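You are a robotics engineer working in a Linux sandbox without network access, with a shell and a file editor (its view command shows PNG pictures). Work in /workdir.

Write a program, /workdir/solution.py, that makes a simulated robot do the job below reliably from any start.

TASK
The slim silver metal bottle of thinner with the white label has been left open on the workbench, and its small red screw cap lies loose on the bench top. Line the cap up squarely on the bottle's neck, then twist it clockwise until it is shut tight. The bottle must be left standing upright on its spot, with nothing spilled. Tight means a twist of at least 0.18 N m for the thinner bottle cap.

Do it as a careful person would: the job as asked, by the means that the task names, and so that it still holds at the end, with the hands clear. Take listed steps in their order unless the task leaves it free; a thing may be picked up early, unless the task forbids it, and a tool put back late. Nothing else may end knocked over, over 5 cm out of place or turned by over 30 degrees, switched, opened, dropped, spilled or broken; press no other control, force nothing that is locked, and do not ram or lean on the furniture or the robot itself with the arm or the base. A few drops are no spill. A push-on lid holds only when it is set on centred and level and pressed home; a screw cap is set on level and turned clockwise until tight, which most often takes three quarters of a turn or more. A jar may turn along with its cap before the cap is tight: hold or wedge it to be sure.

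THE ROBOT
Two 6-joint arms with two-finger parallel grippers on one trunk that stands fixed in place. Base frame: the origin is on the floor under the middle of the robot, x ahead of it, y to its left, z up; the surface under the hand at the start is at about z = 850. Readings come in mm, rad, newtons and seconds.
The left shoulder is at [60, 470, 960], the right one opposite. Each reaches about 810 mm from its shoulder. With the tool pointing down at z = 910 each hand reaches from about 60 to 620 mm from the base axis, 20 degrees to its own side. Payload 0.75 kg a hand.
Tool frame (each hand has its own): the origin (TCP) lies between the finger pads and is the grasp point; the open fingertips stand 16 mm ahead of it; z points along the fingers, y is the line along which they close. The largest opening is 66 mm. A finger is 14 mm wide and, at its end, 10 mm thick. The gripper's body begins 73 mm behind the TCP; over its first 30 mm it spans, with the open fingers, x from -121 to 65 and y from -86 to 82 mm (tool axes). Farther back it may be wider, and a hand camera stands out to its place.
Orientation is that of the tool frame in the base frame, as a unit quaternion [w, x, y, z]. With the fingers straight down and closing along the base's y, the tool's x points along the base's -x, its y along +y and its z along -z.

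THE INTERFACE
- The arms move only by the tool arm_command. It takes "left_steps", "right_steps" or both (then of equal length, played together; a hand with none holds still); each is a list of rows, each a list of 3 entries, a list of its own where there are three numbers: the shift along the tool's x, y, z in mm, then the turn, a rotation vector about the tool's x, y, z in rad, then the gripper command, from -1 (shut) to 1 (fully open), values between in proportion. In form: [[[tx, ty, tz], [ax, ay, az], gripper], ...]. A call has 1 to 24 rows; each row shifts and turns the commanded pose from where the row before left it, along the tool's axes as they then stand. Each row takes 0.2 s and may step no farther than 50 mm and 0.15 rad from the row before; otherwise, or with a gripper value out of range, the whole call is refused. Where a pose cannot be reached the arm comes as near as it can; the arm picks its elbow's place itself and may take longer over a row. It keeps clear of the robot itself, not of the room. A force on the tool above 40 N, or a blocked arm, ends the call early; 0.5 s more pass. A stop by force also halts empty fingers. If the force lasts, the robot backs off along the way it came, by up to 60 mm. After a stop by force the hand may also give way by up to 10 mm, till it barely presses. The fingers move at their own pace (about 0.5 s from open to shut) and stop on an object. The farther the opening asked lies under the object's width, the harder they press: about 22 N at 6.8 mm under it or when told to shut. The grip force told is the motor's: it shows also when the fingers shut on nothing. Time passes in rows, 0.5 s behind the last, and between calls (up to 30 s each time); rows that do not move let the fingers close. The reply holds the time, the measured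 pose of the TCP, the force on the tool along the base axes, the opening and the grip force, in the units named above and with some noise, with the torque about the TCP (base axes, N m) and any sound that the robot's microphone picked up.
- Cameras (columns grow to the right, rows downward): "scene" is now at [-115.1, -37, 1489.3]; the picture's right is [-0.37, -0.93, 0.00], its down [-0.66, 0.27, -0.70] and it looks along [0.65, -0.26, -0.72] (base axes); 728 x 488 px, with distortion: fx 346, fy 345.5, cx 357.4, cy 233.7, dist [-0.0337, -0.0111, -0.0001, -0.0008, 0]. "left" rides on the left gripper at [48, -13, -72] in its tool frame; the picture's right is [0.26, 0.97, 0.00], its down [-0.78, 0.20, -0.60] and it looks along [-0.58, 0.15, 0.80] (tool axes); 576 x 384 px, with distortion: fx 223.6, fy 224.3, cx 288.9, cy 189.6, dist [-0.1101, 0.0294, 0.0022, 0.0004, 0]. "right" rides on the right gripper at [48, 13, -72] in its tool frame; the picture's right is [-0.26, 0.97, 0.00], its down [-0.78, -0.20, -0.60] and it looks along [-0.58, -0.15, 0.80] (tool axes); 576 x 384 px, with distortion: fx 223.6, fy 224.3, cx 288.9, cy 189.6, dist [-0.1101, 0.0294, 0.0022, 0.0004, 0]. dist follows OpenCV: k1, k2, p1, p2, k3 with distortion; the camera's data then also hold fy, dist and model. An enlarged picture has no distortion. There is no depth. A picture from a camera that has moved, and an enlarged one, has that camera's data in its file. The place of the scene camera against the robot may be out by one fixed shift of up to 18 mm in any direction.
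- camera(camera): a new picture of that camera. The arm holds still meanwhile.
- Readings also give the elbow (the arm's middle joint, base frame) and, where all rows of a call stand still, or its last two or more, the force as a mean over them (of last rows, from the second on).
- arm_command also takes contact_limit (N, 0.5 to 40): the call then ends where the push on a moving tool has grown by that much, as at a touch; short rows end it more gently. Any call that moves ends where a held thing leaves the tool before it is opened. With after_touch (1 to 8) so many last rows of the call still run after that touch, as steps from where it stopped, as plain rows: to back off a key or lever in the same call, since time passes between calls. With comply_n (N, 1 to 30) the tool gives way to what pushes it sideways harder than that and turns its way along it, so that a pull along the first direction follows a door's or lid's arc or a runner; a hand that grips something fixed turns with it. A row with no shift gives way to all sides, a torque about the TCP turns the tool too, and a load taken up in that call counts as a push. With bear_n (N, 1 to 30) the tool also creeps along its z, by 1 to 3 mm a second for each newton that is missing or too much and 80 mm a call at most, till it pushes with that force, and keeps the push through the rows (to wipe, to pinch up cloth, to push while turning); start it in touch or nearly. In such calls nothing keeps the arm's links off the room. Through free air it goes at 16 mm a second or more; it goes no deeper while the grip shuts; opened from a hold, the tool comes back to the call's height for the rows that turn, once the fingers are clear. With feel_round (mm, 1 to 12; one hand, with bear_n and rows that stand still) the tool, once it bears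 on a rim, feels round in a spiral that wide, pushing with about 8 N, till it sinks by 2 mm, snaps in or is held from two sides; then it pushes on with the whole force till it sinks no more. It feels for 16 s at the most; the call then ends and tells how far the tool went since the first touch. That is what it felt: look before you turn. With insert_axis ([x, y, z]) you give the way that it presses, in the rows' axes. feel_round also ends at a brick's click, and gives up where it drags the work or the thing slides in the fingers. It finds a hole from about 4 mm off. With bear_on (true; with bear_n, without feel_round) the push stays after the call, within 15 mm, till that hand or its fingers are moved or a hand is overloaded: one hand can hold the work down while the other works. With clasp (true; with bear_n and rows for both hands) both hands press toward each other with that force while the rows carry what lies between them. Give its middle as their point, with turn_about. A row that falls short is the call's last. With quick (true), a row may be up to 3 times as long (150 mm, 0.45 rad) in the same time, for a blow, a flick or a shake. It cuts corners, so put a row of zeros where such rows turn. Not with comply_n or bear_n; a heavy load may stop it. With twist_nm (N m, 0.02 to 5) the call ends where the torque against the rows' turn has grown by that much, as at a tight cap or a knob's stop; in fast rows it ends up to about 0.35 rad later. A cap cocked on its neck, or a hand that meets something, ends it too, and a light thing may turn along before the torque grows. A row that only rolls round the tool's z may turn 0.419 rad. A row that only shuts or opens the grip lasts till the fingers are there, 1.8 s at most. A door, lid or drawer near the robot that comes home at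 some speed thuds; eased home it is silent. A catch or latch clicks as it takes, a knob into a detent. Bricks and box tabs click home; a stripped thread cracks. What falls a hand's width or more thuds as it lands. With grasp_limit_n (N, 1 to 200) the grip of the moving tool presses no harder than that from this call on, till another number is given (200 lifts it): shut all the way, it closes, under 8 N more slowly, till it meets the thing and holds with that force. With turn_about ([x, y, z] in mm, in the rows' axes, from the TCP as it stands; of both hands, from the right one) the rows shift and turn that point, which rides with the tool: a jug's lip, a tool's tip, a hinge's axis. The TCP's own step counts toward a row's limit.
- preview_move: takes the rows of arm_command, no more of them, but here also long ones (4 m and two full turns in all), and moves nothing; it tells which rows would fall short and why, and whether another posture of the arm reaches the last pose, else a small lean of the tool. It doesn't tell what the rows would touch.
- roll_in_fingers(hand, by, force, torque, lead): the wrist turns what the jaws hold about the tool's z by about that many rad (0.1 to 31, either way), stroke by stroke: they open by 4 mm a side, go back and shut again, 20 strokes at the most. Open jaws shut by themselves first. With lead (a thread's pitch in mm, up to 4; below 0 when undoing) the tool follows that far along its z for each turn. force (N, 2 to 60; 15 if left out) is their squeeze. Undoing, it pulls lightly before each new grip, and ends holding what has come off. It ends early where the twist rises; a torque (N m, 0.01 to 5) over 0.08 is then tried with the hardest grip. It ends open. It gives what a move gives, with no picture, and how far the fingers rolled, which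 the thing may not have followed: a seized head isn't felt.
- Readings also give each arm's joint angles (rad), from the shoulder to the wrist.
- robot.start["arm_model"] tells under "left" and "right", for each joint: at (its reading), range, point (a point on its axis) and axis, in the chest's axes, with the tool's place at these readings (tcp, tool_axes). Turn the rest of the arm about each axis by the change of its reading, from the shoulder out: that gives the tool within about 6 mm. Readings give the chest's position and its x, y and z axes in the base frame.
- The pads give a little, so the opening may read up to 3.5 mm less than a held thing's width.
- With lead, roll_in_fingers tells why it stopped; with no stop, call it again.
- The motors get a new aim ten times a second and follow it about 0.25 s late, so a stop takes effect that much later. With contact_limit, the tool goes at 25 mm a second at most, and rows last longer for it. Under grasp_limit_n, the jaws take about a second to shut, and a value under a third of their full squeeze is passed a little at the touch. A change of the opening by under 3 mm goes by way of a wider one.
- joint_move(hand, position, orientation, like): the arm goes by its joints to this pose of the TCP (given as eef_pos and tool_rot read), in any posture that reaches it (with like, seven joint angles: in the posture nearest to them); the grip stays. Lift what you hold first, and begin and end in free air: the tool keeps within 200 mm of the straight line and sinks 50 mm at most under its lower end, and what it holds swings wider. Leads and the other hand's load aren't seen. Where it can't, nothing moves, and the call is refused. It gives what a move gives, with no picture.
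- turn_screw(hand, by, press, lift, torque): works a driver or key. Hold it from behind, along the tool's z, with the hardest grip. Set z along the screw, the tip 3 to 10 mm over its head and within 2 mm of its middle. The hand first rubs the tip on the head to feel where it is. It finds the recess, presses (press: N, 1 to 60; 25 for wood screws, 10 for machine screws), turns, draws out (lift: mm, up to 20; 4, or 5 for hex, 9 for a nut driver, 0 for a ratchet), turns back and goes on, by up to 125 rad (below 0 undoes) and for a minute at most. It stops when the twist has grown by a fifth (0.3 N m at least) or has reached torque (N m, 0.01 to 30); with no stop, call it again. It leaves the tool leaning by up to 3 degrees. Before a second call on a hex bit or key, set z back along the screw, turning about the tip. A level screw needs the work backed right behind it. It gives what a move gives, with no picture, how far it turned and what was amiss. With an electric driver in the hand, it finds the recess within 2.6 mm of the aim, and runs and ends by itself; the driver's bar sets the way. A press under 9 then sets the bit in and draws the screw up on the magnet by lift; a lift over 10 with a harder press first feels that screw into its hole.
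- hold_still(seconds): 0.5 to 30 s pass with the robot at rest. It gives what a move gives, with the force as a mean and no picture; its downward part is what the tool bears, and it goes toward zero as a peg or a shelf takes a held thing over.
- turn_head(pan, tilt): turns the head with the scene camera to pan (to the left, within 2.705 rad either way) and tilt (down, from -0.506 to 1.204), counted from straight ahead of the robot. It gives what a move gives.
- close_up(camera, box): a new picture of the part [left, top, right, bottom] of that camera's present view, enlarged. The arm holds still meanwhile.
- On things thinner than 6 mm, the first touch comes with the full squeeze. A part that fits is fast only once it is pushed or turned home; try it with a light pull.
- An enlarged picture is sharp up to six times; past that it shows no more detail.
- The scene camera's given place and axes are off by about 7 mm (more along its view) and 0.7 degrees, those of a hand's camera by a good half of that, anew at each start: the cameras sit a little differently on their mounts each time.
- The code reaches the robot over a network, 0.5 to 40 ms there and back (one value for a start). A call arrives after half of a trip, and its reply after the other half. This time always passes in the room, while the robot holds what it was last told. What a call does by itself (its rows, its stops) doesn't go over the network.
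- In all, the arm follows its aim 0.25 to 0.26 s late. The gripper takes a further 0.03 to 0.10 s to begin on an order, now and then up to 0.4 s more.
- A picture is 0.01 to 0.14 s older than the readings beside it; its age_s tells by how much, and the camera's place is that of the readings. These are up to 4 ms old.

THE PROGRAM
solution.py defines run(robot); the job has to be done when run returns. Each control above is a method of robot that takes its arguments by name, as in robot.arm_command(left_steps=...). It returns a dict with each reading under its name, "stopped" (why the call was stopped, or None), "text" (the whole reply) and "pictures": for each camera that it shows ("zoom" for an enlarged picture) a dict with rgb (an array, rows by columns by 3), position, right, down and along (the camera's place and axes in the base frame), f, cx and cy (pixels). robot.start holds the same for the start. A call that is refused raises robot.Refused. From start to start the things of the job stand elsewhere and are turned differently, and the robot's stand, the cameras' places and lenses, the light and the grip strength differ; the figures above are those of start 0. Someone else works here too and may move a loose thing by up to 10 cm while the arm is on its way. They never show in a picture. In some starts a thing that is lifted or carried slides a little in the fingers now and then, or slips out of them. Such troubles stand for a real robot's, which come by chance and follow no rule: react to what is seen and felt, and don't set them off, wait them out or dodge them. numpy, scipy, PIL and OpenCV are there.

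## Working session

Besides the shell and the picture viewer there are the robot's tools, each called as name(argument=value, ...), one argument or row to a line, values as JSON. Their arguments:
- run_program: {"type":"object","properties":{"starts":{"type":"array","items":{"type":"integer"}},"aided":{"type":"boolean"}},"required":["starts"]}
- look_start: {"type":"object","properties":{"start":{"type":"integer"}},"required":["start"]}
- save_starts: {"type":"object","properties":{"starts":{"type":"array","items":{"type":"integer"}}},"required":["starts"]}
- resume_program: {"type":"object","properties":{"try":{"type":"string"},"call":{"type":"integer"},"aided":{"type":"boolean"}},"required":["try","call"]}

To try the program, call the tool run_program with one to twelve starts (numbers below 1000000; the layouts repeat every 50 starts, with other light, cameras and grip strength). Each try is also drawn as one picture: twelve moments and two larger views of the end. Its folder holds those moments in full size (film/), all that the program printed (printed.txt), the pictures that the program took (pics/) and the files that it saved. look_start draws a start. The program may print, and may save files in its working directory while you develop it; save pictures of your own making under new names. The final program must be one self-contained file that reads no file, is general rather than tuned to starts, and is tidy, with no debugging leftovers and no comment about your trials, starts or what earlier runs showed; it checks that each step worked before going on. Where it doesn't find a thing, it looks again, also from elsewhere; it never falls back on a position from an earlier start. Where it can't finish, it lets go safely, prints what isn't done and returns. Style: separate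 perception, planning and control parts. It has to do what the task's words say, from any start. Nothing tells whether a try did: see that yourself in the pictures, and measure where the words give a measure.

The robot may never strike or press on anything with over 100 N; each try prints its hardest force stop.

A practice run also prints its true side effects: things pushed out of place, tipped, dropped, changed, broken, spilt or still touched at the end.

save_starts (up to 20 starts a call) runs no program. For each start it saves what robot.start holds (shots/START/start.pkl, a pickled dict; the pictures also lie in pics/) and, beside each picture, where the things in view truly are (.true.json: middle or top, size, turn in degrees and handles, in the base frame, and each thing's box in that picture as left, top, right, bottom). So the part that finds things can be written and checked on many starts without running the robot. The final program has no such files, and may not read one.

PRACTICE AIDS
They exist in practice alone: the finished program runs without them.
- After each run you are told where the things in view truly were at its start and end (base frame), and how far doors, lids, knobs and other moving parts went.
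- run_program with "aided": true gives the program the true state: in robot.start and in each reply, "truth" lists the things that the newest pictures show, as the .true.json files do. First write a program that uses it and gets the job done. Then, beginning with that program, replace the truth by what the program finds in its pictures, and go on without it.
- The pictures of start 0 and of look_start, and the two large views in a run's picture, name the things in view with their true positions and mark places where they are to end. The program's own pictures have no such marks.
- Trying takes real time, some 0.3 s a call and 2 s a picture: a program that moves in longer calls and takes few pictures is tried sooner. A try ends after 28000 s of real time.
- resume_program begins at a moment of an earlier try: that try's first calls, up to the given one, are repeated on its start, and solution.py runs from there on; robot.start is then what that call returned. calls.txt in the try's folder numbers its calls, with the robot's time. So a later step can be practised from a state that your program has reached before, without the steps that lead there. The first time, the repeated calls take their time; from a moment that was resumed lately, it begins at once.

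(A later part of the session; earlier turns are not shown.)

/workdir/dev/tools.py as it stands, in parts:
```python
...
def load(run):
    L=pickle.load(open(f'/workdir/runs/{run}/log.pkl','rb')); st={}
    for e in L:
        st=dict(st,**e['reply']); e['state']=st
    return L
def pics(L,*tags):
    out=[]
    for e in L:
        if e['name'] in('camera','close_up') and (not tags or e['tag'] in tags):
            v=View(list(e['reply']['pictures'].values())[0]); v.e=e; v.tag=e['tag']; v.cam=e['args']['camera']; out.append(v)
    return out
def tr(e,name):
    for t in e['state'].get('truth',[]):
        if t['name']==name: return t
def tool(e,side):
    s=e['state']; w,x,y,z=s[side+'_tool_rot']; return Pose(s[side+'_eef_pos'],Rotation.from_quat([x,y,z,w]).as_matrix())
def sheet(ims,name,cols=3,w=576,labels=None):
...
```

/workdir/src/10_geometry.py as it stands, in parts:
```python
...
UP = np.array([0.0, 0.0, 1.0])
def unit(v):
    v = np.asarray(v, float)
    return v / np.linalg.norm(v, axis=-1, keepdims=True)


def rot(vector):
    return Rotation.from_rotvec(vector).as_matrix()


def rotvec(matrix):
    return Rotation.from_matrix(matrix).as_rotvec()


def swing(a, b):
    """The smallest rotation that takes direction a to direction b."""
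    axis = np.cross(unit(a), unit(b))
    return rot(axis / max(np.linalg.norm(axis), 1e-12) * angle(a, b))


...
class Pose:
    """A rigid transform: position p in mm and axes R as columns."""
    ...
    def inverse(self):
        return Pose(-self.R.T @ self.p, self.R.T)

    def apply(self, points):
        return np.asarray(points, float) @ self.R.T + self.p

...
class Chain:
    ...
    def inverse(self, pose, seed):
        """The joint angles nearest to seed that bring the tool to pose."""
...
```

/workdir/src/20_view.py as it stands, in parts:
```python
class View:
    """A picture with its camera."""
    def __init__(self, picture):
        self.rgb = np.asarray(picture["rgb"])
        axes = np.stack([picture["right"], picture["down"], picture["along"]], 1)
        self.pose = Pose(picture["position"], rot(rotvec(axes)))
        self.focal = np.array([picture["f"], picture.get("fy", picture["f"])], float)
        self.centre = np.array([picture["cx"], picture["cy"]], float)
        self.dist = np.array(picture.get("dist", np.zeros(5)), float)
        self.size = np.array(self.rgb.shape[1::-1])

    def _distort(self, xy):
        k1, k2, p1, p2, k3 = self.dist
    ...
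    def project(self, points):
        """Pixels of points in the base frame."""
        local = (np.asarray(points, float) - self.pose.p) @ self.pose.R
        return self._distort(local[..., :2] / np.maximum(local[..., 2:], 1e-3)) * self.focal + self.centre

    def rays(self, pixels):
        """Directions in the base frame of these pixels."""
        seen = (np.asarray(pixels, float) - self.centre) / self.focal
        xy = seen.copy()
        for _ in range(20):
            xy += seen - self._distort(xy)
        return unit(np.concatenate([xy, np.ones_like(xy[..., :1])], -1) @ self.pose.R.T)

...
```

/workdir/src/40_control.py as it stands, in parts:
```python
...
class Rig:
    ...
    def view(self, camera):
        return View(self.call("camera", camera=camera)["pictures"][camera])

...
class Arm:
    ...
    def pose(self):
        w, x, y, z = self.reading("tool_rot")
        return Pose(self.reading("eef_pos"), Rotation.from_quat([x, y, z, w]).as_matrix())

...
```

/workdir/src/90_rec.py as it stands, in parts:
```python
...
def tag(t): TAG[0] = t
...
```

View /workdir/view/a.jpg

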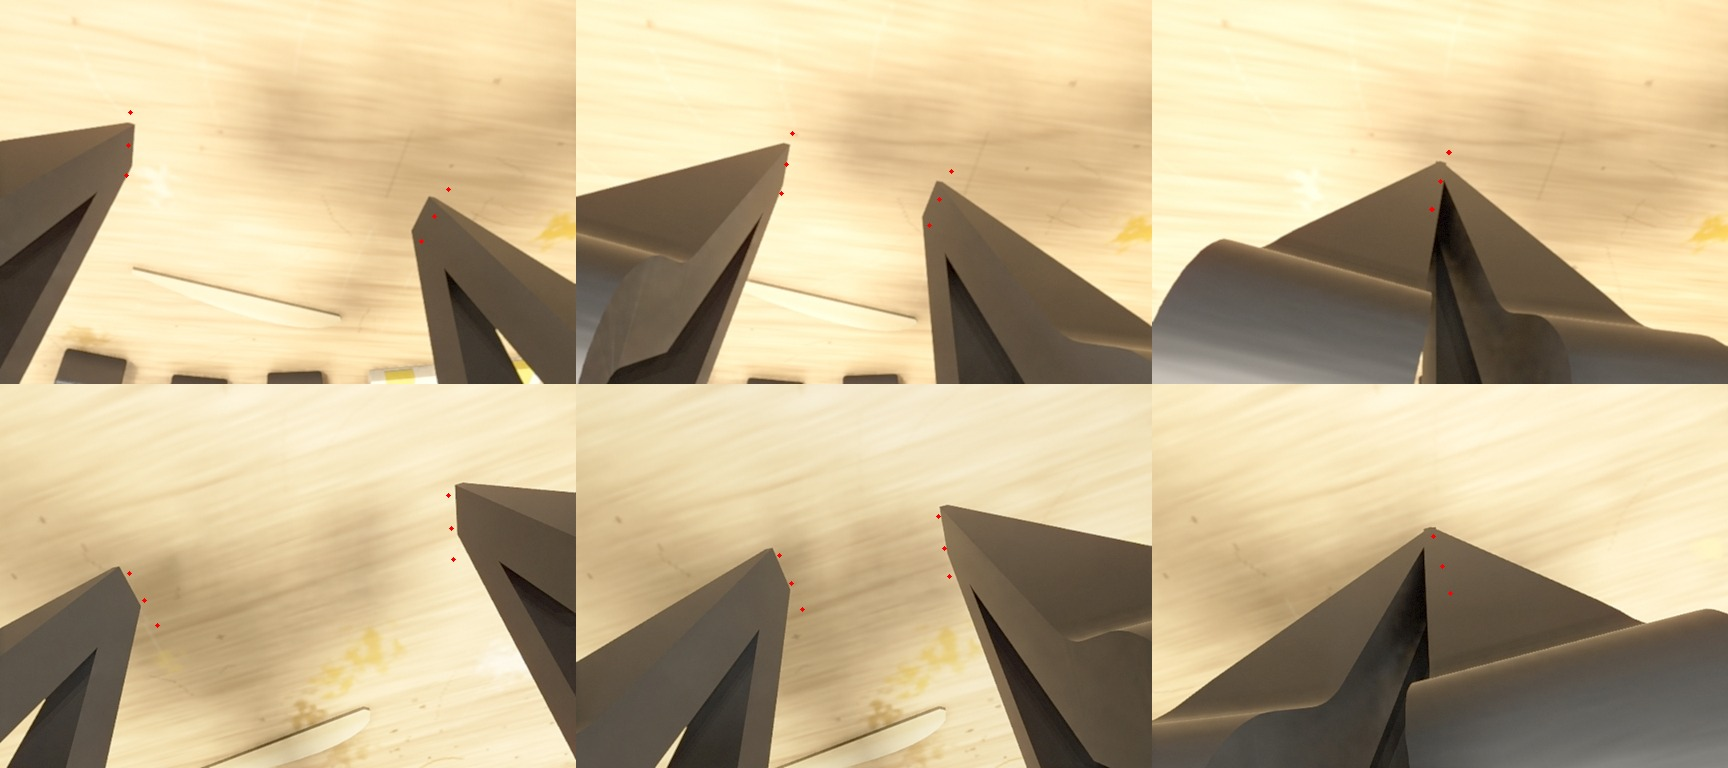

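View /workdir/view/b.jpg

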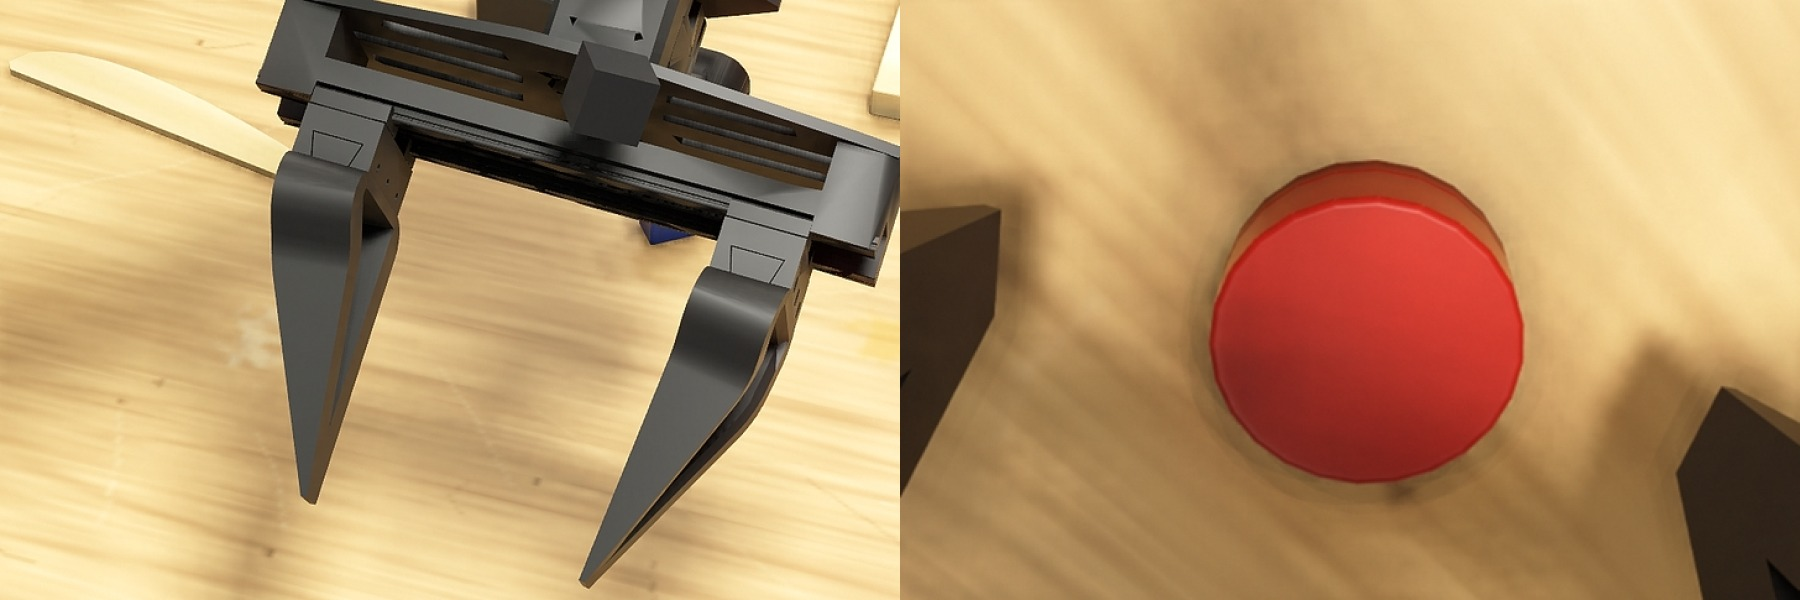

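```bash
cd /workdir; cat > src/25_fit.py <<'EOF'


class Lathe:
    """A solid of revolution about z. The profile runs as (radius, z) from the foot to the top."""

    def __init__(self, profile, creases=(), spacing=2.0):
        self.profile, self.creases, self.spacing = np.array(profile, float), creases, spacing
        self.radius = self.profile[:, 0].max()
        run = unit(np.diff(self.profile, axis=0))
        self.normals = np.vstack([[0, -1], np.stack([run[:, 1], -run[:, 0]], 1), [0, 1]])

    def hides(self, points, eye, margin=-0.3):
        """Whether the solid, grown by margin, lies between the eye and each point."""
        way = unit(eye - points)
        reach = np.linalg.norm(points - [0, 0, self.profile[:, 1].mean()], axis=1).max() + np.ptp(self.profile[:, 1])
        samples = points[:, None] + way[:, None] * np.arange(1.0, reach + self.radius, 1.5)[:, None]
        r, z = self.profile.T
        inside = np.hypot(samples[..., 0], samples[..., 1]) < np.interp(samples[..., 2], z, r) + margin
        return (inside & (samples[..., 2] > z[0] - margin) & (samples[..., 2] < z[-1] + margin)).any(1)

    def outline(self, eye):
        """Points and tangents of the edges that show from the eye."""
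        away, bearing = max(np.hypot(eye[0], eye[1]), 1e-6), np.arctan2(eye[1], eye[0])
        points, tangents = [], []
        for k, (r, z) in enumerate(self.profile):
            phi = np.linspace(-np.pi, np.pi, int(2 * np.pi * r / self.spacing), endpoint=False)
            below, above = [nr * (away * np.cos(phi) - r) + nz * (eye[2] - z) > 0 for nr, nz in self.normals[k:k + 2]]
            phi = bearing + phi[(below | above) if k in self.creases else (below != above)]
            points.append(np.stack([r * np.cos(phi), r * np.sin(phi), np.full(len(phi), z)], 1))
            tangents.append(np.stack([-np.sin(phi), np.cos(phi), 0 * phi], 1))
        for (r0, z0), (r1, z1), (nr, nz) in zip(self.profile, self.profile[1:], self.normals[1:]):
            cosine = (nr * r0 + nz * (z0 - eye[2])) / (nr * away)
            count = int(np.hypot(r1 - r0, z1 - z0) / self.spacing)
            for phi in bearing + np.arccos(cosine) * np.array([-1, 1]) if abs(cosine) < 1 and count else ():
                ends = np.array([[r * np.cos(phi), r * np.sin(phi), z] for r, z in ((r0, z0), (r1, z1))])
                points.append(ends[0] + (np.arange(count)[:, None] + 0.5) / count * (ends[1] - ends[0]))
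                tangents.append(np.tile(unit(ends[1] - ends[0]), (count, 1)))
        points, tangents = np.vstack(points), np.vstack(tangents)
        shown = ~self.hides(points, eye)
        return points[shown], tangents[shown]


class Wires:
    """Straight edges, each given by its two ends."""

    def __init__(self, segments, spacing=1.0):
        points, tangents = [], []
        for a, b in np.array(segments, float):
            count = int(np.linalg.norm(b - a) / spacing)
            points.append(a + (np.arange(count)[:, None] + 0.5) / count * (b - a))
            tangents.append(np.tile(unit(b - a), (count, 1)))
        self.edges = np.vstack(points), np.vstack(tangents)

    def outline(self, eye):
        return self.edges


def sample(image, pixels):
    grid = pixels.reshape(len(pixels), -1, 2).astype(np.float32)
    values = cv2.remap(image, grid, None, cv2.INTER_LINEAR, borderMode=cv2.BORDER_REPLICATE)
    return values.reshape(pixels.shape[:-1] + (-1,))


def drawn(view, points, tangents):
    """Pixels and normals in the picture of edge points."""
    pixels = view.project(points)
    along = unit(view.project(points + 0.05 * tangents) - pixels + 1e-9)
    return pixels, along[..., ::-1] * [1, -1]


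def nearest_edges(view, pixels, normals, reach):
    """How far along each normal the best edge lies, and its contrast."""
    offsets = np.arange(-reach - 3, reach + 3.01, 0.5)
    along = (normals[:, ::-1] * [1, -1])[:, None, None] * np.arange(-2, 2.1)[:, None]
    strip = pixels[:, None, None] + normals[:, None, None] * offsets[:, None, None] + along
    profile = sample(view.tones, strip).mean(2)
    slope = np.linalg.norm(ndimage.gaussian_filter1d(profile, 1.6, axis=1, order=1, mode="nearest"), axis=2) * 2
    peak = (slope[:, 1:-1] >= slope[:, :-2]) & (slope[:, 1:-1] > slope[:, 2:]) & (np.abs(offsets[1:-1]) <= reach)
    merit = np.sqrt(slope[:, 1:-1]) * peak * np.exp(-(offsets[1:-1] / reach) ** 2)
    best, rows = merit.argmax(1) + 1, np.arange(len(pixels))
    before, top, after = (slope[rows, best + k] for k in (-1, 0, 1))
    fine = np.clip(0.5 * (before - after) / np.minimum(before - 2 * top + after, -1e-6), -1, 1)
    return offsets[best] + 0.5 * fine, top * peak.any(1)


class Fit:
    """A shape's pose, fitted to the edges of pictures. support is the share of its outline that was found."""

    def __init__(self, views, shape, guess, shift, turn, reaches=(12, 8, 5, 3, 2, 2), hidden=None, start=None):
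        self.pose, self.support, self.count = start or guess, 0.0, 0
        prior = 1.0 / np.r_[np.broadcast_to(shift, 3), np.broadcast_to(turn, 3)] ** 2
        for reach in reaches:
            J, offset, contrast = map(np.concatenate, zip(*(self._match(v, shape, reach, hidden) for v in views)))
            if len(offset) < 12:
                self.support = 0.0
                return
            drift = np.r_[self.pose.p - guess.p, rotvec(self.pose.R @ guess.R.T)]
            trust, step = contrast ** 2 / (contrast ** 2 + 0.02 ** 2), np.zeros(6)
            for scale in np.array([1.0, 0.6, 0.4, 0.3, 0.3]) * reach:
                weight = trust / (1 + ((offset - J @ step) / scale) ** 2) ** 2 / (1 + scale ** 2)
                step = np.linalg.solve(J.T @ (J * weight[:, None]) + np.diag(prior),
                                       J.T @ (weight * offset) - prior * drift)
            self.pose = Pose(self.pose.p + step[:3], rot(step[3:]) @ self.pose.R)
            self.count = len(offset)
            self.support = float(np.mean(trust * np.exp(-((offset - J @ step) / 1.3) ** 2)))

    def _match(self, view, shape, reach, hidden):
        points, tangents = shape.outline(self.pose.inverse().apply(view.pose.p))
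        points, tangents = self.pose.apply(points), tangents @ self.pose.R.T
        pixels, normals = drawn(view, points, tangents)
        keep = view.shows(points, 3)
        if hidden:
            keep &= ~hidden(view, points)
        points, pixels, normals = points[keep], pixels[keep], normals[keep]
        if not len(points):
            return np.zeros((0, 6)), np.zeros(0), np.zeros(0)
        slope = ((view.project(points[:, None] + 0.05 * np.eye(3)) - pixels[:, None]) * normals[:, None]).sum(2) / 0.05
        return (np.hstack([slope, np.cross(points - self.pose.p, slope)]), *nearest_edges(view, pixels, normals, reach))
EOF
python3 - <<'EOF'
s=open('/workdir/src/20_view.py').read()
s=s.replace('''        self.size = np.array(self.rgb.shape[1::-1])
''','''        self.size = np.array(self.rgb.shape[1::-1])
        self.tones = np.log(self.rgb.astype(np.float32) + 40)
''')
s=s.replace('''    def rays(''','''    def shows(self, points, border=0):
        pixels = self.project(points)
        ahead = (points - self.pose.p) @ self.pose.R[:, 2] > 0.5 * np.linalg.norm(points - self.pose.p, axis=-1)
        return ahead & ((pixels >= border) & (pixels <= self.size - 1 - border)).all(-1)

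    def rays(''')
open('/workdir/src/20_view.py','w').write(s)
EOF
cat >> dev/tools.py <<'EOF'
def overlay(v,shape,pose,col=(0,255,0),im=None,k=2,hidden=None):
    if im is None: im=cv2.resize(v.rgb,None,fx=k,fy=k,interpolation=cv2.INTER_CUBIC)
    P,T=shape.outline(pose.inverse().apply(v.pose.p)); P=pose.apply(P); keep=v.shows(P)
    if hidden: keep&=~hidden(v,P)
    for u in v.project(P[keep]): cv2.circle(im,tuple(np.round(((u+.5)*k-.5)*16).astype(int)),20,col,-1,cv2.LINE_AA,4)
    return im
def in_tool(v,T):
    v.pose=T.inverse()@v.pose; return v
I=Pose(np.zeros(3),np.eye(3))
EOF
cat > dev/an2.py <<'EOF'
exec(open('dev/tools.py').read())
L=load('009_start22')
# hand-picked corner pixels -> first model
P=pics(L,'fz66')
ims=[]
for v,c in zip(P,([(134,125),(131,168),(20,384),(0,140)],[(455,101),(457,149),(576,384),(576,108)])):
    in_tool(v,tool(v.e,v.cam)); print(v.pose.p,v.pose.R.T)
    r=v.rays(np.array(c,float)); s=-1 if v.cam=='left' else 1
    print(v.pose.p+r*((s*33-v.pose.p[1])/r[:,1:2]))
    print(v.pose.p+r*((16-v.pose.p[2])/r[:,2:]))
EOF
python3 dev/an2.py
```

```text
[ 48.   -12.59 -71.62] [[ 0.25  0.97 -0.  ]
 [-0.78  0.2  -0.6 ]
 [-0.58  0.15  0.8 ]]
[[  2.33 -33.    20.53]
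 [ -7.86 -33.    20.73]
 [-10.82 -33.   -32.85]
 [ 23.64 -33.   -31.58]]
[[  4.57 -32.    16.  ]
 [ -5.   -31.96  16.  ]
 [-84.94 -58.72  16.  ]
 [ -5.29 -57.25  16.  ]]
[ 47.73  13.24 -72.27] [[-0.26  0.97 -0.  ]
 [-0.78 -0.21 -0.6 ]
 [-0.58 -0.15  0.8 ]]
[[ 11.34  33.    10.  ]
 [  1.47  33.    10.88]
 [ -5.13  33.   -37.46]
 [ 26.57  33.   -31.94]]
[[  8.68  34.44  16.  ]
 [ -1.38  34.22  16.  ]
 [-86.31  63.35  16.  ]
 [  1.43  56.49  16.  ]]
```

```bash
cd /workdir; cat > dev/an2.py <<'EOF'
exec(open('dev/tools.py').read())
from scipy.sparse import lil_matrix
def segs(m,w):
    xn,xf,bx,by,t,ax,ay=m; out=[]
    for s in (-1,1):
        N=np.array([xn,s*w/2,16]);F=np.array([xf,s*w/2,16]);O=np.array([xn,s*(w/2+t),16])
        d1=np.array([bx,s*by,-1]);d2=np.array([ax,s*ay,-1])
        out+=[(N+.12*(F-N),N+.88*(F-N)),(F+d1*1,F+d1*28),(O+d2*1,O+d2*22)]
    return out
m=np.array([6.5,-3.2,-0.1,0.03,1,0.3,0.2])
groups=[]
for i in range(50):
    s=pickle.load(open(f'shots/{i}/start.pkl','rb'))
    for h in ('left','right'):
        groups.append([(in_tool(View(s['pictures'][h]),tool({'state':s},h)),66)])
L=load('009_start22')
for h in ('left','right'):
    groups.append([(in_tool(v,tool(v.e,h)),int(v.tag[2:])) for v in pics(L,'fz66','fz33') if v.cam==h])
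poses=[I]*len(groups)
for it in range(3):
    obs=[];sup=[]
    for g,G in enumerate(groups):
        v,w=G[0]; f=Fit([v],Wires(segs(m,w)),I,3,0.005,reaches=(20,14,10,6,4,3,2) if it==0 or g>=100 else (6,4,3,2),start=poses[g]); poses[g]=f.pose; sup.append(f.support)
        if it and f.support<0.5 and g<100: continue
        for v,w in G:
            for k,sg in enumerate(segs(m,w)):
                P,T=Wires([sg],2.0).edges; P=f.pose.apply(P); px,n=drawn(v,P,T@f.pose.R.T); o,c=nearest_edges(v,px,n,(5 if g<100 else 14) if it<2 else 4)
                ok=c>0.05
                if ok.sum(): obs.append((g,v,w,k,v.rays((px+n*o[:,None])[ok])))
    gi=np.concatenate([[o[0]]*len(o[4]) for o in obs]); ki=np.concatenate([[o[3]+6*(o[2]==33)]*len(o[4]) for o in obs])
    rays=np.vstack([o[4] for o in obs]); eye=np.vstack([np.tile(o[1].pose.p,(len(o[4]),1)) for o in obs]); foc=np.concatenate([[o[1].focal[0]]*len(o[4]) for o in obs])
    n=len(groups)
    def res(x):
        S=np.array(segs(x[:7],66)+segs(x[:7],33))[ki]; X=x[7:].reshape(n,6); R=rot(X[:,3:])[gi]
        a=np.einsum('nij,nj->ni',R,S[:,0])+X[gi,:3]-eye; b=np.einsum('nij,nj->ni',R,S[:,1])+X[gi,:3]-eye
        r=(unit(np.cross(a,b))*rays).sum(1)*foc/0.4
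        r=np.sign(r)*np.sqrt(4*np.log1p(r*r/4))
        return np.r_[r,(X/np.array([2.5,2.5,2.5,.005,.005,.005])).ravel()]
    A=lil_matrix((len(gi)+6*n,7+6*n),dtype=int); A[:len(gi),:7]=1
    for j in range(6): A[np.arange(len(gi)),7+6*gi+j]=1
    A[len(gi)+np.arange(6*n),7+np.arange(6*n)]=1
    x0=np.r_[m,np.concatenate([np.r_[p.p,rotvec(p.R)] for p in poses])]
    r=optimize.least_squares(res,x0,jac_sparsity=A,x_scale='jac',max_nfev=60)
    m=r.x[:7]; X=r.x[7:].reshape(n,6); poses=[Pose(x[:3],rot(x[3:])) for x in X]
    print(np.round(m,4).tolist(),np.percentile(sup,[5,25,50]),X[:100].mean(0),X[:100].std(0),X[100:],np.median(np.abs(r.fun[:len(gi)])))
sheet([overlay(v,Wires(segs(m,w)),poses[g]) for g in (100,101,0,1) for v,w in groups[g]],'a')
EOF
python3 dev/an2.py
```

```text
[8.4555, -1.1436, -0.341, 0.0886, 1.7027, 0.2042, 0.426] [0.55 0.66 0.7 ] [0.06 0.11 0.02 0.   0.   0.  ] [3.24 2.54 3.85 0.   0.   0.  ] [[-7.02 -0.46  5.85 -0.01 -0.    0.  ]
 [ 1.8   0.31 -2.99 -0.    0.    0.  ]] 0.1541323291814315
[8.5168, -1.0962, -0.345, 0.0909, 1.7415, 0.2033, 0.425] [0.95 0.98 0.99] [ 0.06  0.07 -0.05  0.    0.    0.  ] [3.21 2.39 3.83 0.   0.   0.  ] [[-7.27 -0.46  6.26 -0.   -0.    0.  ]
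 [ 1.74  0.31 -3.03 -0.    0.    0.  ]] 0.14454744638485056
[8.5176, -1.0959, -0.345, 0.0909, 1.74, 0.2033, 0.425] [0.95 0.98 0.99] [ 0.06  0.07 -0.05  0.    0.    0.  ] [3.21 2.39 3.83 0.   0.   0.  ] [[-7.28 -0.46  6.26 -0.01 -0.    0.  ]
 [ 1.74  0.31 -3.03 -0.    0.    0.  ]] 0.14483092228475963
```

View /workdir/view/a.jpg

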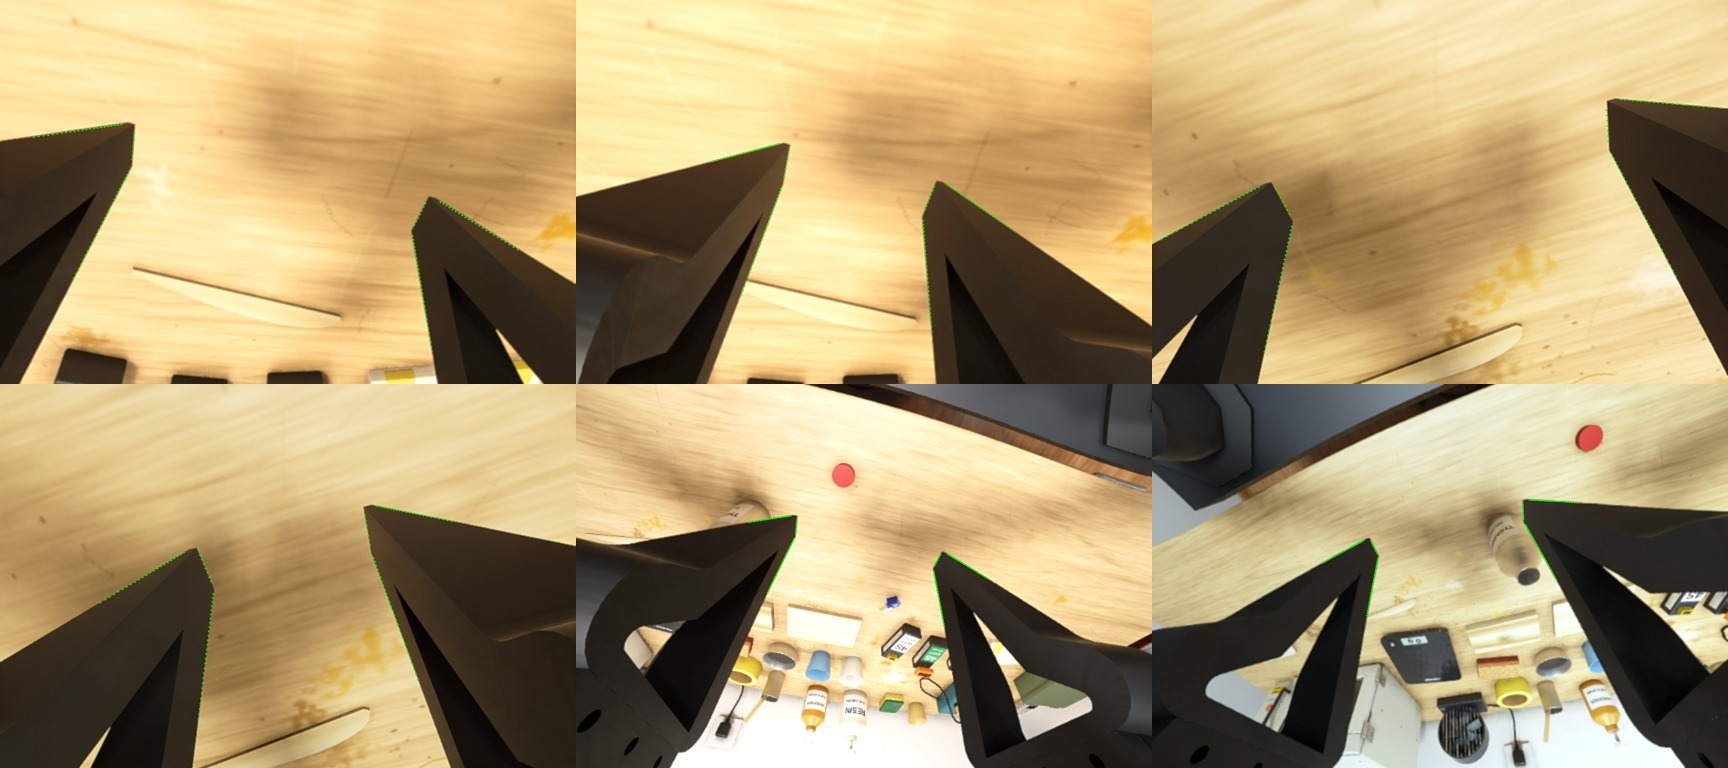

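```bash
cd /workdir; cat > src/30_models.py <<'EOF'


BENCH_Z = 850.0
FULL_OPENING = 66.0
TIP_Z = 16.0
BOTTLE_HEIGHT = 140.0
CAP_HEIGHT = 12.0


def finger_edges(opening):
    """The edges of both fingertips that a hand's camera sees against the background, in the tool frame."""
    segments = []
    for side in (-1, 1):
        near, far = (np.array([x, side * opening / 2, TIP_Z]) for x in (8.5, -1.1))
        back = near + [0, side * 1.74, 0]
        far_way, back_way = np.array([-0.345, side * 0.091, -1]), np.array([0.203, side * 0.425, -1])
        segments += [(near + 0.12 * (far - near), near + 0.88 * (far - near)),
                     (far + far_way, far + 28 * far_way), (back + back_way, back + 22 * back_way)]
    return Wires(segments, 0.7)


def edge_scores(view, points, tangents, blur):
    """For each of many placed outlines, how well it lies on edges of the picture (0 to 1)."""
    smooth = cv2.GaussianBlur(view.tones, (0, 0), 1.0)
    gx, gy = (cv2.Sobel(smooth, cv2.CV_32F, *order) / 8 for order in ((1, 0), (0, 1)))
    xx, xy, yy = (gx * gx).sum(2), (gx * gy).sum(2), (gy * gy).sum(2)
    field = np.stack([xx - yy, 2 * xy], -1) / (xx + yy + 0.02 ** 2)[..., None]
    field = cv2.GaussianBlur(field, (0, 0), blur)
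    scores = []
    for first in range(0, len(points), 4000):
        part = slice(first, first + 4000)
        pixels, normals = drawn(view, points[part], tangents[part])
        nx, ny = normals[..., 0], normals[..., 1]
        agreement = (sample(field, pixels) * np.stack([nx * nx - ny * ny, 2 * nx * ny], -1)).sum(-1)
        scores.append((agreement * view.shows(points[part])).mean(1))
    return np.concatenate(scores)


def search(view, shape, guess, shift, turn, hidden=None, pivot=(0, 0, 0), tries=8):
    """The best fit of a shape whose pose is known only roughly, to shift mm and turn rad."""
    points, tangents = shape.outline(guess.inverse().apply(view.pose.p))
    every = max(1, len(points) // 70)
    points, tangents = (points[::every] - pivot) @ guess.R.T, tangents[::every] @ guess.R.T
    spread = np.r_[np.broadcast_to(shift, 3), np.broadcast_to(turn, 3)]
    random = np.random.default_rng(0)
    steps = random.normal(size=(12000, 6)) * spread
    for blur, scatter in ((4.0, 0.15), (2.0, 0.0)):
        turns = rot(steps[:, 3:]).transpose(0, 2, 1)
        placed = points @ turns + (guess.apply(pivot) + steps[:, :3])[:, None]
        steps = steps[np.argsort(-edge_scores(view, placed, tangents @ turns, blur))[:150]]
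        steps = np.repeat(steps, 40, 0) + random.normal(size=(6000, 6)) * spread * scatter if scatter else steps
    fits = []
    for step in steps[np.linspace(0, 70, tries).astype(int)]:
        R = rot(step[3:]) @ guess.R
        start = Pose(guess.apply(pivot) + step[:3] - R @ pivot, R)
        fits.append(Fit([view], shape, guess, shift, turn, (8, 6, 4, 3, 2, 2), hidden, start))
    return max(fits, key=lambda fit: fit.support * np.sqrt(fit.count))
EOF
cat >> dev/tools.py <<'EOF'
def mount_of(start,h):
    v=in_tool(View(start['pictures'][h]),tool({'state':start},h))
    f=search(v,finger_edges(66),I,3.5,0.005)
    return f.pose.inverse()@v.pose,f.support
EOF
cat > dev/an3.py <<'EOF'
exec(open('dev/tools.py').read())
import time
def bottle(m): return Lathe([(30,0),(30,m[0]),(m[2],m[1]),(m[2],140)],spacing=2)
m=np.array([102,128,13.5])
items=[]
for s in (0,3,7):
    L=load(f'008_start{s}'); M,sup=mount_of(L[0]['reply'],'right'); print(M.p,sup)
    B=Pose(np.array(tr(L[0],'thinner bottle')['centre'])-UP*70,np.eye(3))
    for v in pics(L,'r_pre','r_pre_zoom'):
        v.pose=tool(v.e,'right')@M
        t0=time.time()
        if v.tag=='r_pre': f=search(v,bottle(m),B,12,0.05,pivot=UP*80)
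        else: f=Fit([v],bottle(m),f.pose,5,0.05); items.append([v,f.pose])
        print(v.tag,f.support,f.pose.apply(UP*75)-B.apply(UP*75),np.degrees(rotvec(tool(v.e,'right').R.T@swing(UP,f.pose.R[:,2])@tool(v.e,'right').R)),time.time()-t0)
def cost(m):
    return -np.mean([Fit([v],bottle(m),p,5,0.05,(5,3,2,2)).support for v,p in items])
r=optimize.minimize(cost,m,method='Nelder-Mead',options=dict(initial_simplex=m+np.vstack([np.zeros(3),np.diag([2,2,0.5])]),maxfev=90)); print(r.x,r.fun)
sheet([overlay(v,bottle(r.x),Fit([v],bottle(r.x),p,5,0.05).pose) for v,p in items],'a',2,960)
EOF
python3 dev/an3.py
```

```text
[ 44.1    9.15 -70.92] 0.9940355661478598
r_pre 0.7783938878986322 [-10.66  10.11   3.09] [ 0.7   0.98 -5.21] 1.106562614440918
r_pre_zoom 0.7086002534208692 [-11.27   9.4    2.38] [ 0.75 -0.46 -5.55] 0.04081153869628906
r_pre 0.7527315912226928 [-10.58   9.35   2.79] [ 0.73  0.82 -5.11] 1.1032459735870361
r_pre_zoom 0.6251735159354963 [-11.08   8.78   2.11] [ 0.75  0.29 -5.23] 0.0428619384765625
[ 49.05   9.72 -75.15] 0.9722412970824204
r_pre 0.7422846780123409 [-10.74  16.52  -8.81] [ 0.09  1.55 -0.59] 1.1192493438720703
r_pre_zoom 0.6373493484905083 [-8.7  18.51 -7.69] [ 0.13  0.55 -0.93] 0.04161810874938965
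r_pre 0.7362153909844162 [ -9.79  14.92 -10.31] [ 0.11  1.28 -0.83] 1.097693920135498
r_pre_zoom 0.6393643625889859 [-10.4   14.26 -11.37] [ 0.11  1.12 -0.83] 0.04281187057495117
[ 49.27  12.   -72.21] 0.9966151091083152
r_pre 0.7845310883438503 [ 7.14 -3.69 -4.22] [-0.05  1.66  0.34] 1.1168391704559326
r_pre_zoom 0.8125247682581612 [ 5.58 -4.46 -5.42] [-0.07  1.42  0.44] 0.04215359687805176
r_pre 0.827558930063342 [ 5.76 -4.24 -5.12] [-0.06  1.03  0.41] 1.1034128665924072
r_pre_zoom 0.7760810096399524 [ 5.16 -4.33 -4.99] [-0.06  1.04  0.45] 0.04378914833068848
[102.03 126.92  14.25] -0.7437185720854305
```

View /workdir/view/a.jpg

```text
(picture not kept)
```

```bash
cd /workdir; cat > dev/an3.py <<'EOF'
exec(open('dev/tools.py').read())
def bottle(m): return Lathe([(30-m[3],0),(30,m[3]),(30,m[0]),(m[2],m[1]),(m[2],140)],spacing=1.5)
m=np.array([100,125,14,2])
items=[];sc=[]
for s in (0,3,7):
    L=load(f'008_start{s}'); M,sup=mount_of(L[0]['reply'],'right')
    B=Pose(np.array(tr(L[0],'thinner bottle')['centre'])-UP*70,np.eye(3))
    for v in pics(L,'r_pre','r_pre_zoom'):
        v.pose=tool(v.e,'right')@M
        if v.tag=='r_pre': f=search(v,bottle(m),B,12,0.05,pivot=UP*80)
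        else: f=Fit([v],bottle(m),f.pose,5,0.05); items.append([v,f.pose,0.05])
    v=pics(L,'bottle_zoom')[0]; f=search(v,bottle(m),B,10,0.008,pivot=UP*80); items.append([v,f.pose,0.008]); print(f.support,f.pose.p-B.p)
def cost(m):
    return -np.mean([Fit([v],bottle(m),p,5,t,(6,4,3,2,2)).support for v,p,t in items])
for k in range(2):
    r=optimize.minimize(cost,m,method='Nelder-Mead',options=dict(initial_simplex=m+np.vstack([np.zeros(4),np.diag([1,1,0.3,1])]),maxfev=90)); print(r.x,r.fun); m=r.x
    for it in items: it[1]=Fit([it[0]],bottle(m),it[1],5,it[2]).pose
ims=[overlay(v,bottle(r.x),p) for v,p,t in items]
sheet([ims[i] for i in (0,2,3,5,7,8)],'a',2,900)
EOF
python3 dev/an3.py
cat > dev/an4.py <<'EOF'
exec(open('dev/tools.py').read())
def cap(m): return Lathe([(m[0],0),(m[0],m[1])],creases=(1,),spacing=0.7)
m=np.array([16.4,11.7])
ims=[]
for s in (0,3,7):
    L=load(f'008_start{s}'); M,sup=mount_of(L[0]['reply'],'left')
    C=Pose(np.array(tr(L[0],'thinner bottle cap')['centre'])-UP*6,np.eye(3))
    for v in pics(L,'l_pre','l_pre_zoom','l_near','l_near_zoom'):
        T=tool(v.e,'left'); v.pose=T@M
        if 'zoom' not in v.tag: f=search(v,cap(m),C,10,0.03)
        else:
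            f=Fit([v],cap(m),f.pose,5,0.08,(16,12,8,5,3,2,2)); 
            print(s,v.tag,round(f.support,2),T.p[2],f.pose.p-C.p,np.degrees(f.pose.R[:2,2]),np.degrees(T.R.T@f.pose.R[:,2])[:2])
    ims.append(overlay(v,cap(m),f.pose,k=3))
    v=pics(L,'l_scene')[0]; f=search(v,cap(m),C,10,0.01); print('scene',f.support,f.pose.p-C.p); ims.append(overlay(v,cap(m),f.pose,k=3))
sheet(ims[:4],'b',2,900)
EOF
python3 dev/an4.py
```

```text
0.7953285864114065 [ 5.46 -1.07  5.62]
0.8271074850456368 [ -6.22 -23.41   4.88]
0.8358835400559185 [ 6.64 -6.79 17.81]
[100.1  124.99  14.13   1.62] -0.823293856668556
[100.11 124.99  14.12   1.61] -0.8236075473692782
0 l_pre_zoom 0.72 1030.4 [-0.33 13.97  3.28] [-4.45 -8.48] [ 8.19 -4.96]
0 l_pre_zoom 0.73 1030.3 [-0.85 14.69  3.71] [-7.2  -2.11] [ 5.99 -4.53]
0 l_pre_zoom 0.75 1029.8 [ 0.71 12.96  3.59] [  1.68 -10.42] [10.04 -3.08]
0 l_near_zoom 0.84 916.1 [ 3.12 10.88 -2.57] [ 2.8  -0.92] [-1.79 -2.3 ]
0 l_near_zoom 0.85 915.3 [ 3.27 11.09 -2.5 ] [ 3.52 -2.07] [-3.8 -1.5]
0 l_near_zoom 0.84 914.9 [ 3.43 10.62 -2.64] [ 1.92 -0.47] [-0.37 -2.1 ]
0 l_near_zoom 0.84 914.9 [ 3.48 10.68 -2.82] [ 2.71 -1.01] [-1.95 -2.17]
0 l_near_zoom 0.83 889.0 [ 4.37  9.89 -2.59] [ 2.51 -1.09] [-1.73 -2.14]
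scene 0.9081646567546142 [ 9.24 -1.39  3.49]
3 l_pre_zoom 0.72 1029.5 [-10.13  -1.22   5.65] [-0.99 -4.59] [ 3.09 -3.47]
3 l_pre_zoom 0.94 1030.9 [-9.67  0.13  0.89] [2.45 0.87] [-2.05  1.34]
3 l_pre_zoom 0.8 1030.7 [-9.4  -1.95  4.25] [ 3.38 -3.57] [ 3.19 -3.73]
3 l_near_zoom 0.84 915.6 [-4.18  1.87  0.8 ] [4.3  2.65] [-5.05  0.07]
3 l_near_zoom 0.91 915.6 [-3.67  2.48  0.79] [2.06 0.73] [-1.93  0.94]
3 l_near_zoom 0.82 914.7 [-3.34  1.2   0.93] [2.69 3.62] [-4.13 -1.39]
3 l_near_zoom 0.84 915.6 [-4.22  1.89  0.89] [4.24 2.74] [-4.9  0.1]
3 l_near_zoom 0.84 890.6 [-2.44  2.47  1.03] [4.07 2.5 ] [-4.78  0.06]
scene 0.9095446708401812 [ -3.53 -23.86  -0.15]
7 l_pre_zoom 0.84 1019.4 [ 0.11  7.6  -2.85] [2.65 0.04] [-2.11 -1.31]
7 l_pre_zoom 0.86 1034.8 [ 0.28  7.24 -2.46] [ 2.66 -0.41] [-3.7  -0.53]
7 l_pre_zoom 0.95 1017.4 [ 0.88  6.14 -1.34] [0.64 1.11] [-1.52 -0.36]
7 l_near_zoom 0.84 914.7 [ 1.16  4.45 -1.22] [1.77 0.5 ] [-1.72 -0.66]
7 l_near_zoom 0.84 914.5 [ 1.32  4.07 -1.58] [ 2.4 -0.5] [-2.42 -0.39]
7 l_near_zoom 0.82 915.6 [ 0.52  3.77 -1.12] [0.73 1.22] [-1.19 -0.47]
7 l_near_zoom 0.84 915.7 [ 0.72  4.04 -1.14] [1.74 0.64] [-1.63 -0.62]
7 l_near_zoom 0.85 890.8 [ 1.24  3.84 -1.38] [1.78 0.29] [-1.45 -0.92]
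scene 0.9066813373951751 [11.32 -7.67 12.61]
```

View /workdir/view/a.jpg

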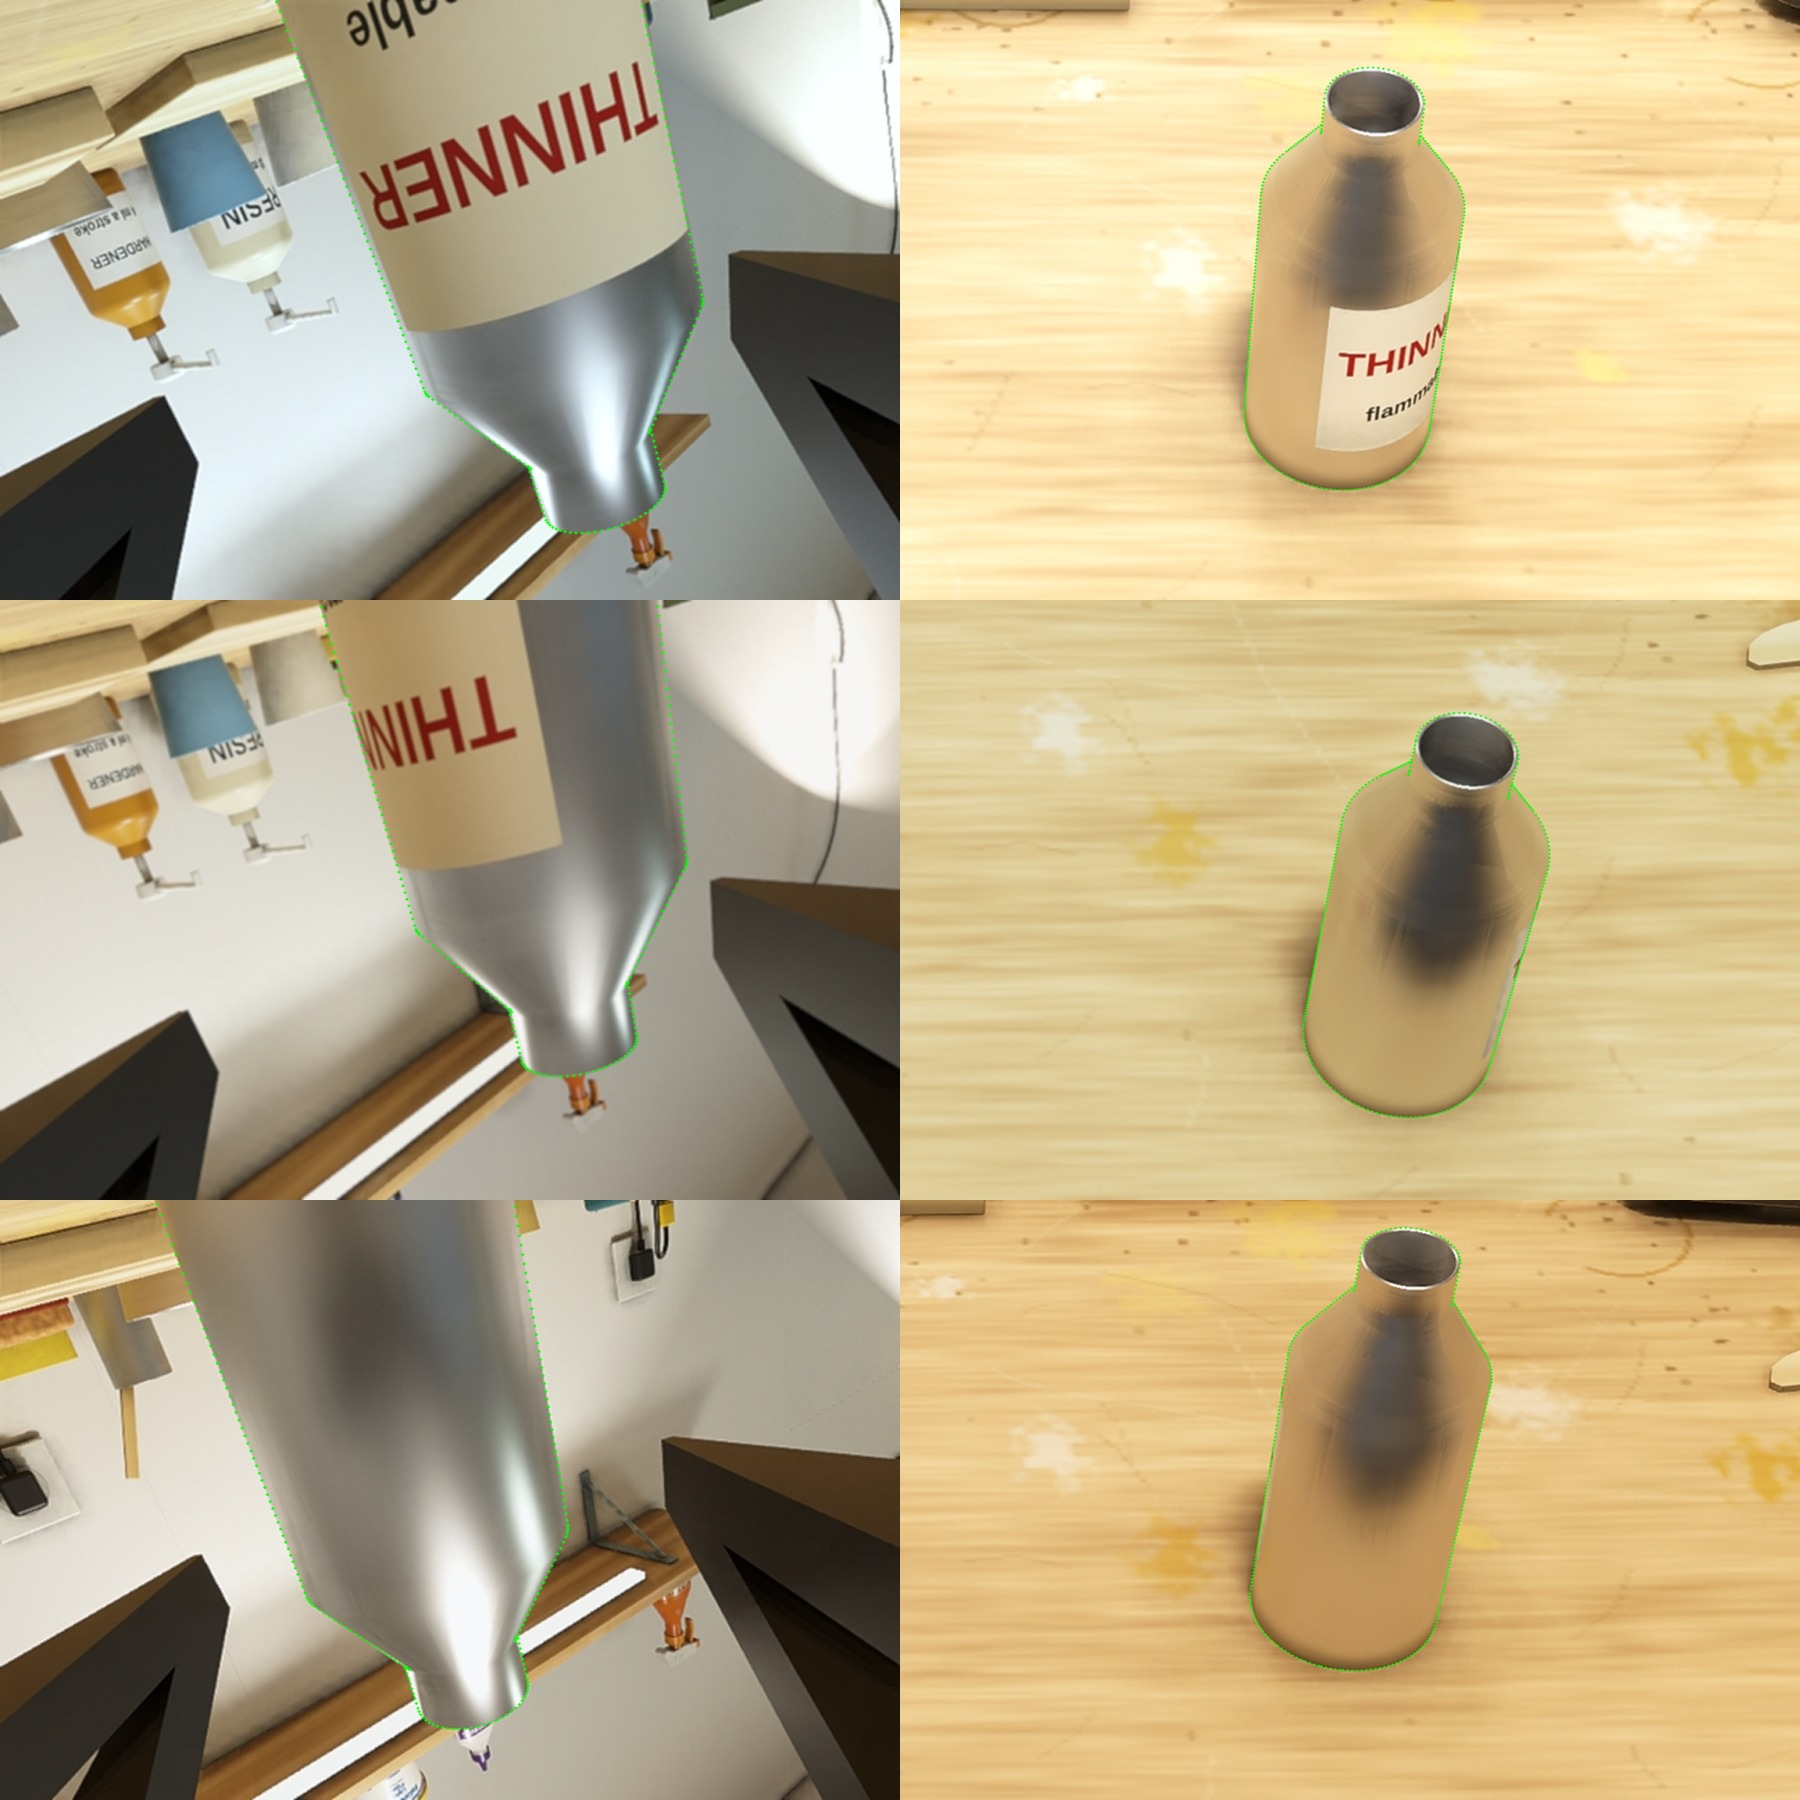

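```bash
cd /workdir; python3 -c "
exec(open('dev/tools.py').read())
ims=[]
for s in (0,3,7):
    L=load(f'008_start{s}')
    v=pics(L,'l_near_zoom')[-1]
    m=(v.rgb[...,0].astype(int)>1.9*v.rgb[...,1]); m=cv2.morphologyEx(m.astype(np.uint8),cv2.MORPH_OPEN,np.ones((9,9))); ys,xs=np.nonzero(m); cx=int(xs.mean()); y0=ys.min(); y1=ys.max(); x1=xs.max(); cy=int(ys.mean())
    for (x,y) in ((cx,y0),(x1-10,cy-40),(cx,y1)):
        c=cv2.getRectSubPix(v.rgb,(105,70),(x,y)); ims.append(cv2.resize(c,None,fx=6,fy=6,interpolation=cv2.INTER_NEAREST))
    print(v.focal)
sheet(ims,'a',3,630)
"
```

```text
Traceback (most recent call last):
  File "<string>", line 9, in <module>
    c=cv2.getRectSubPix(v.rgb,(105,70),(x,y)); ims.append(cv2.resize(c,None,fx=6,fy=6,interpolation=cv2.INTER_NEAREST))
cv2.error: OpenCV(4.12.0) :-1: error: (-5:Bad argument) in function 'getRectSubPix'
> Overload resolution failed:
>  - Can't parse 'center'. Sequence item with index 1 has a wrong type
>  - Can't parse 'center'. Sequence item with index 1 has a wrong type
```

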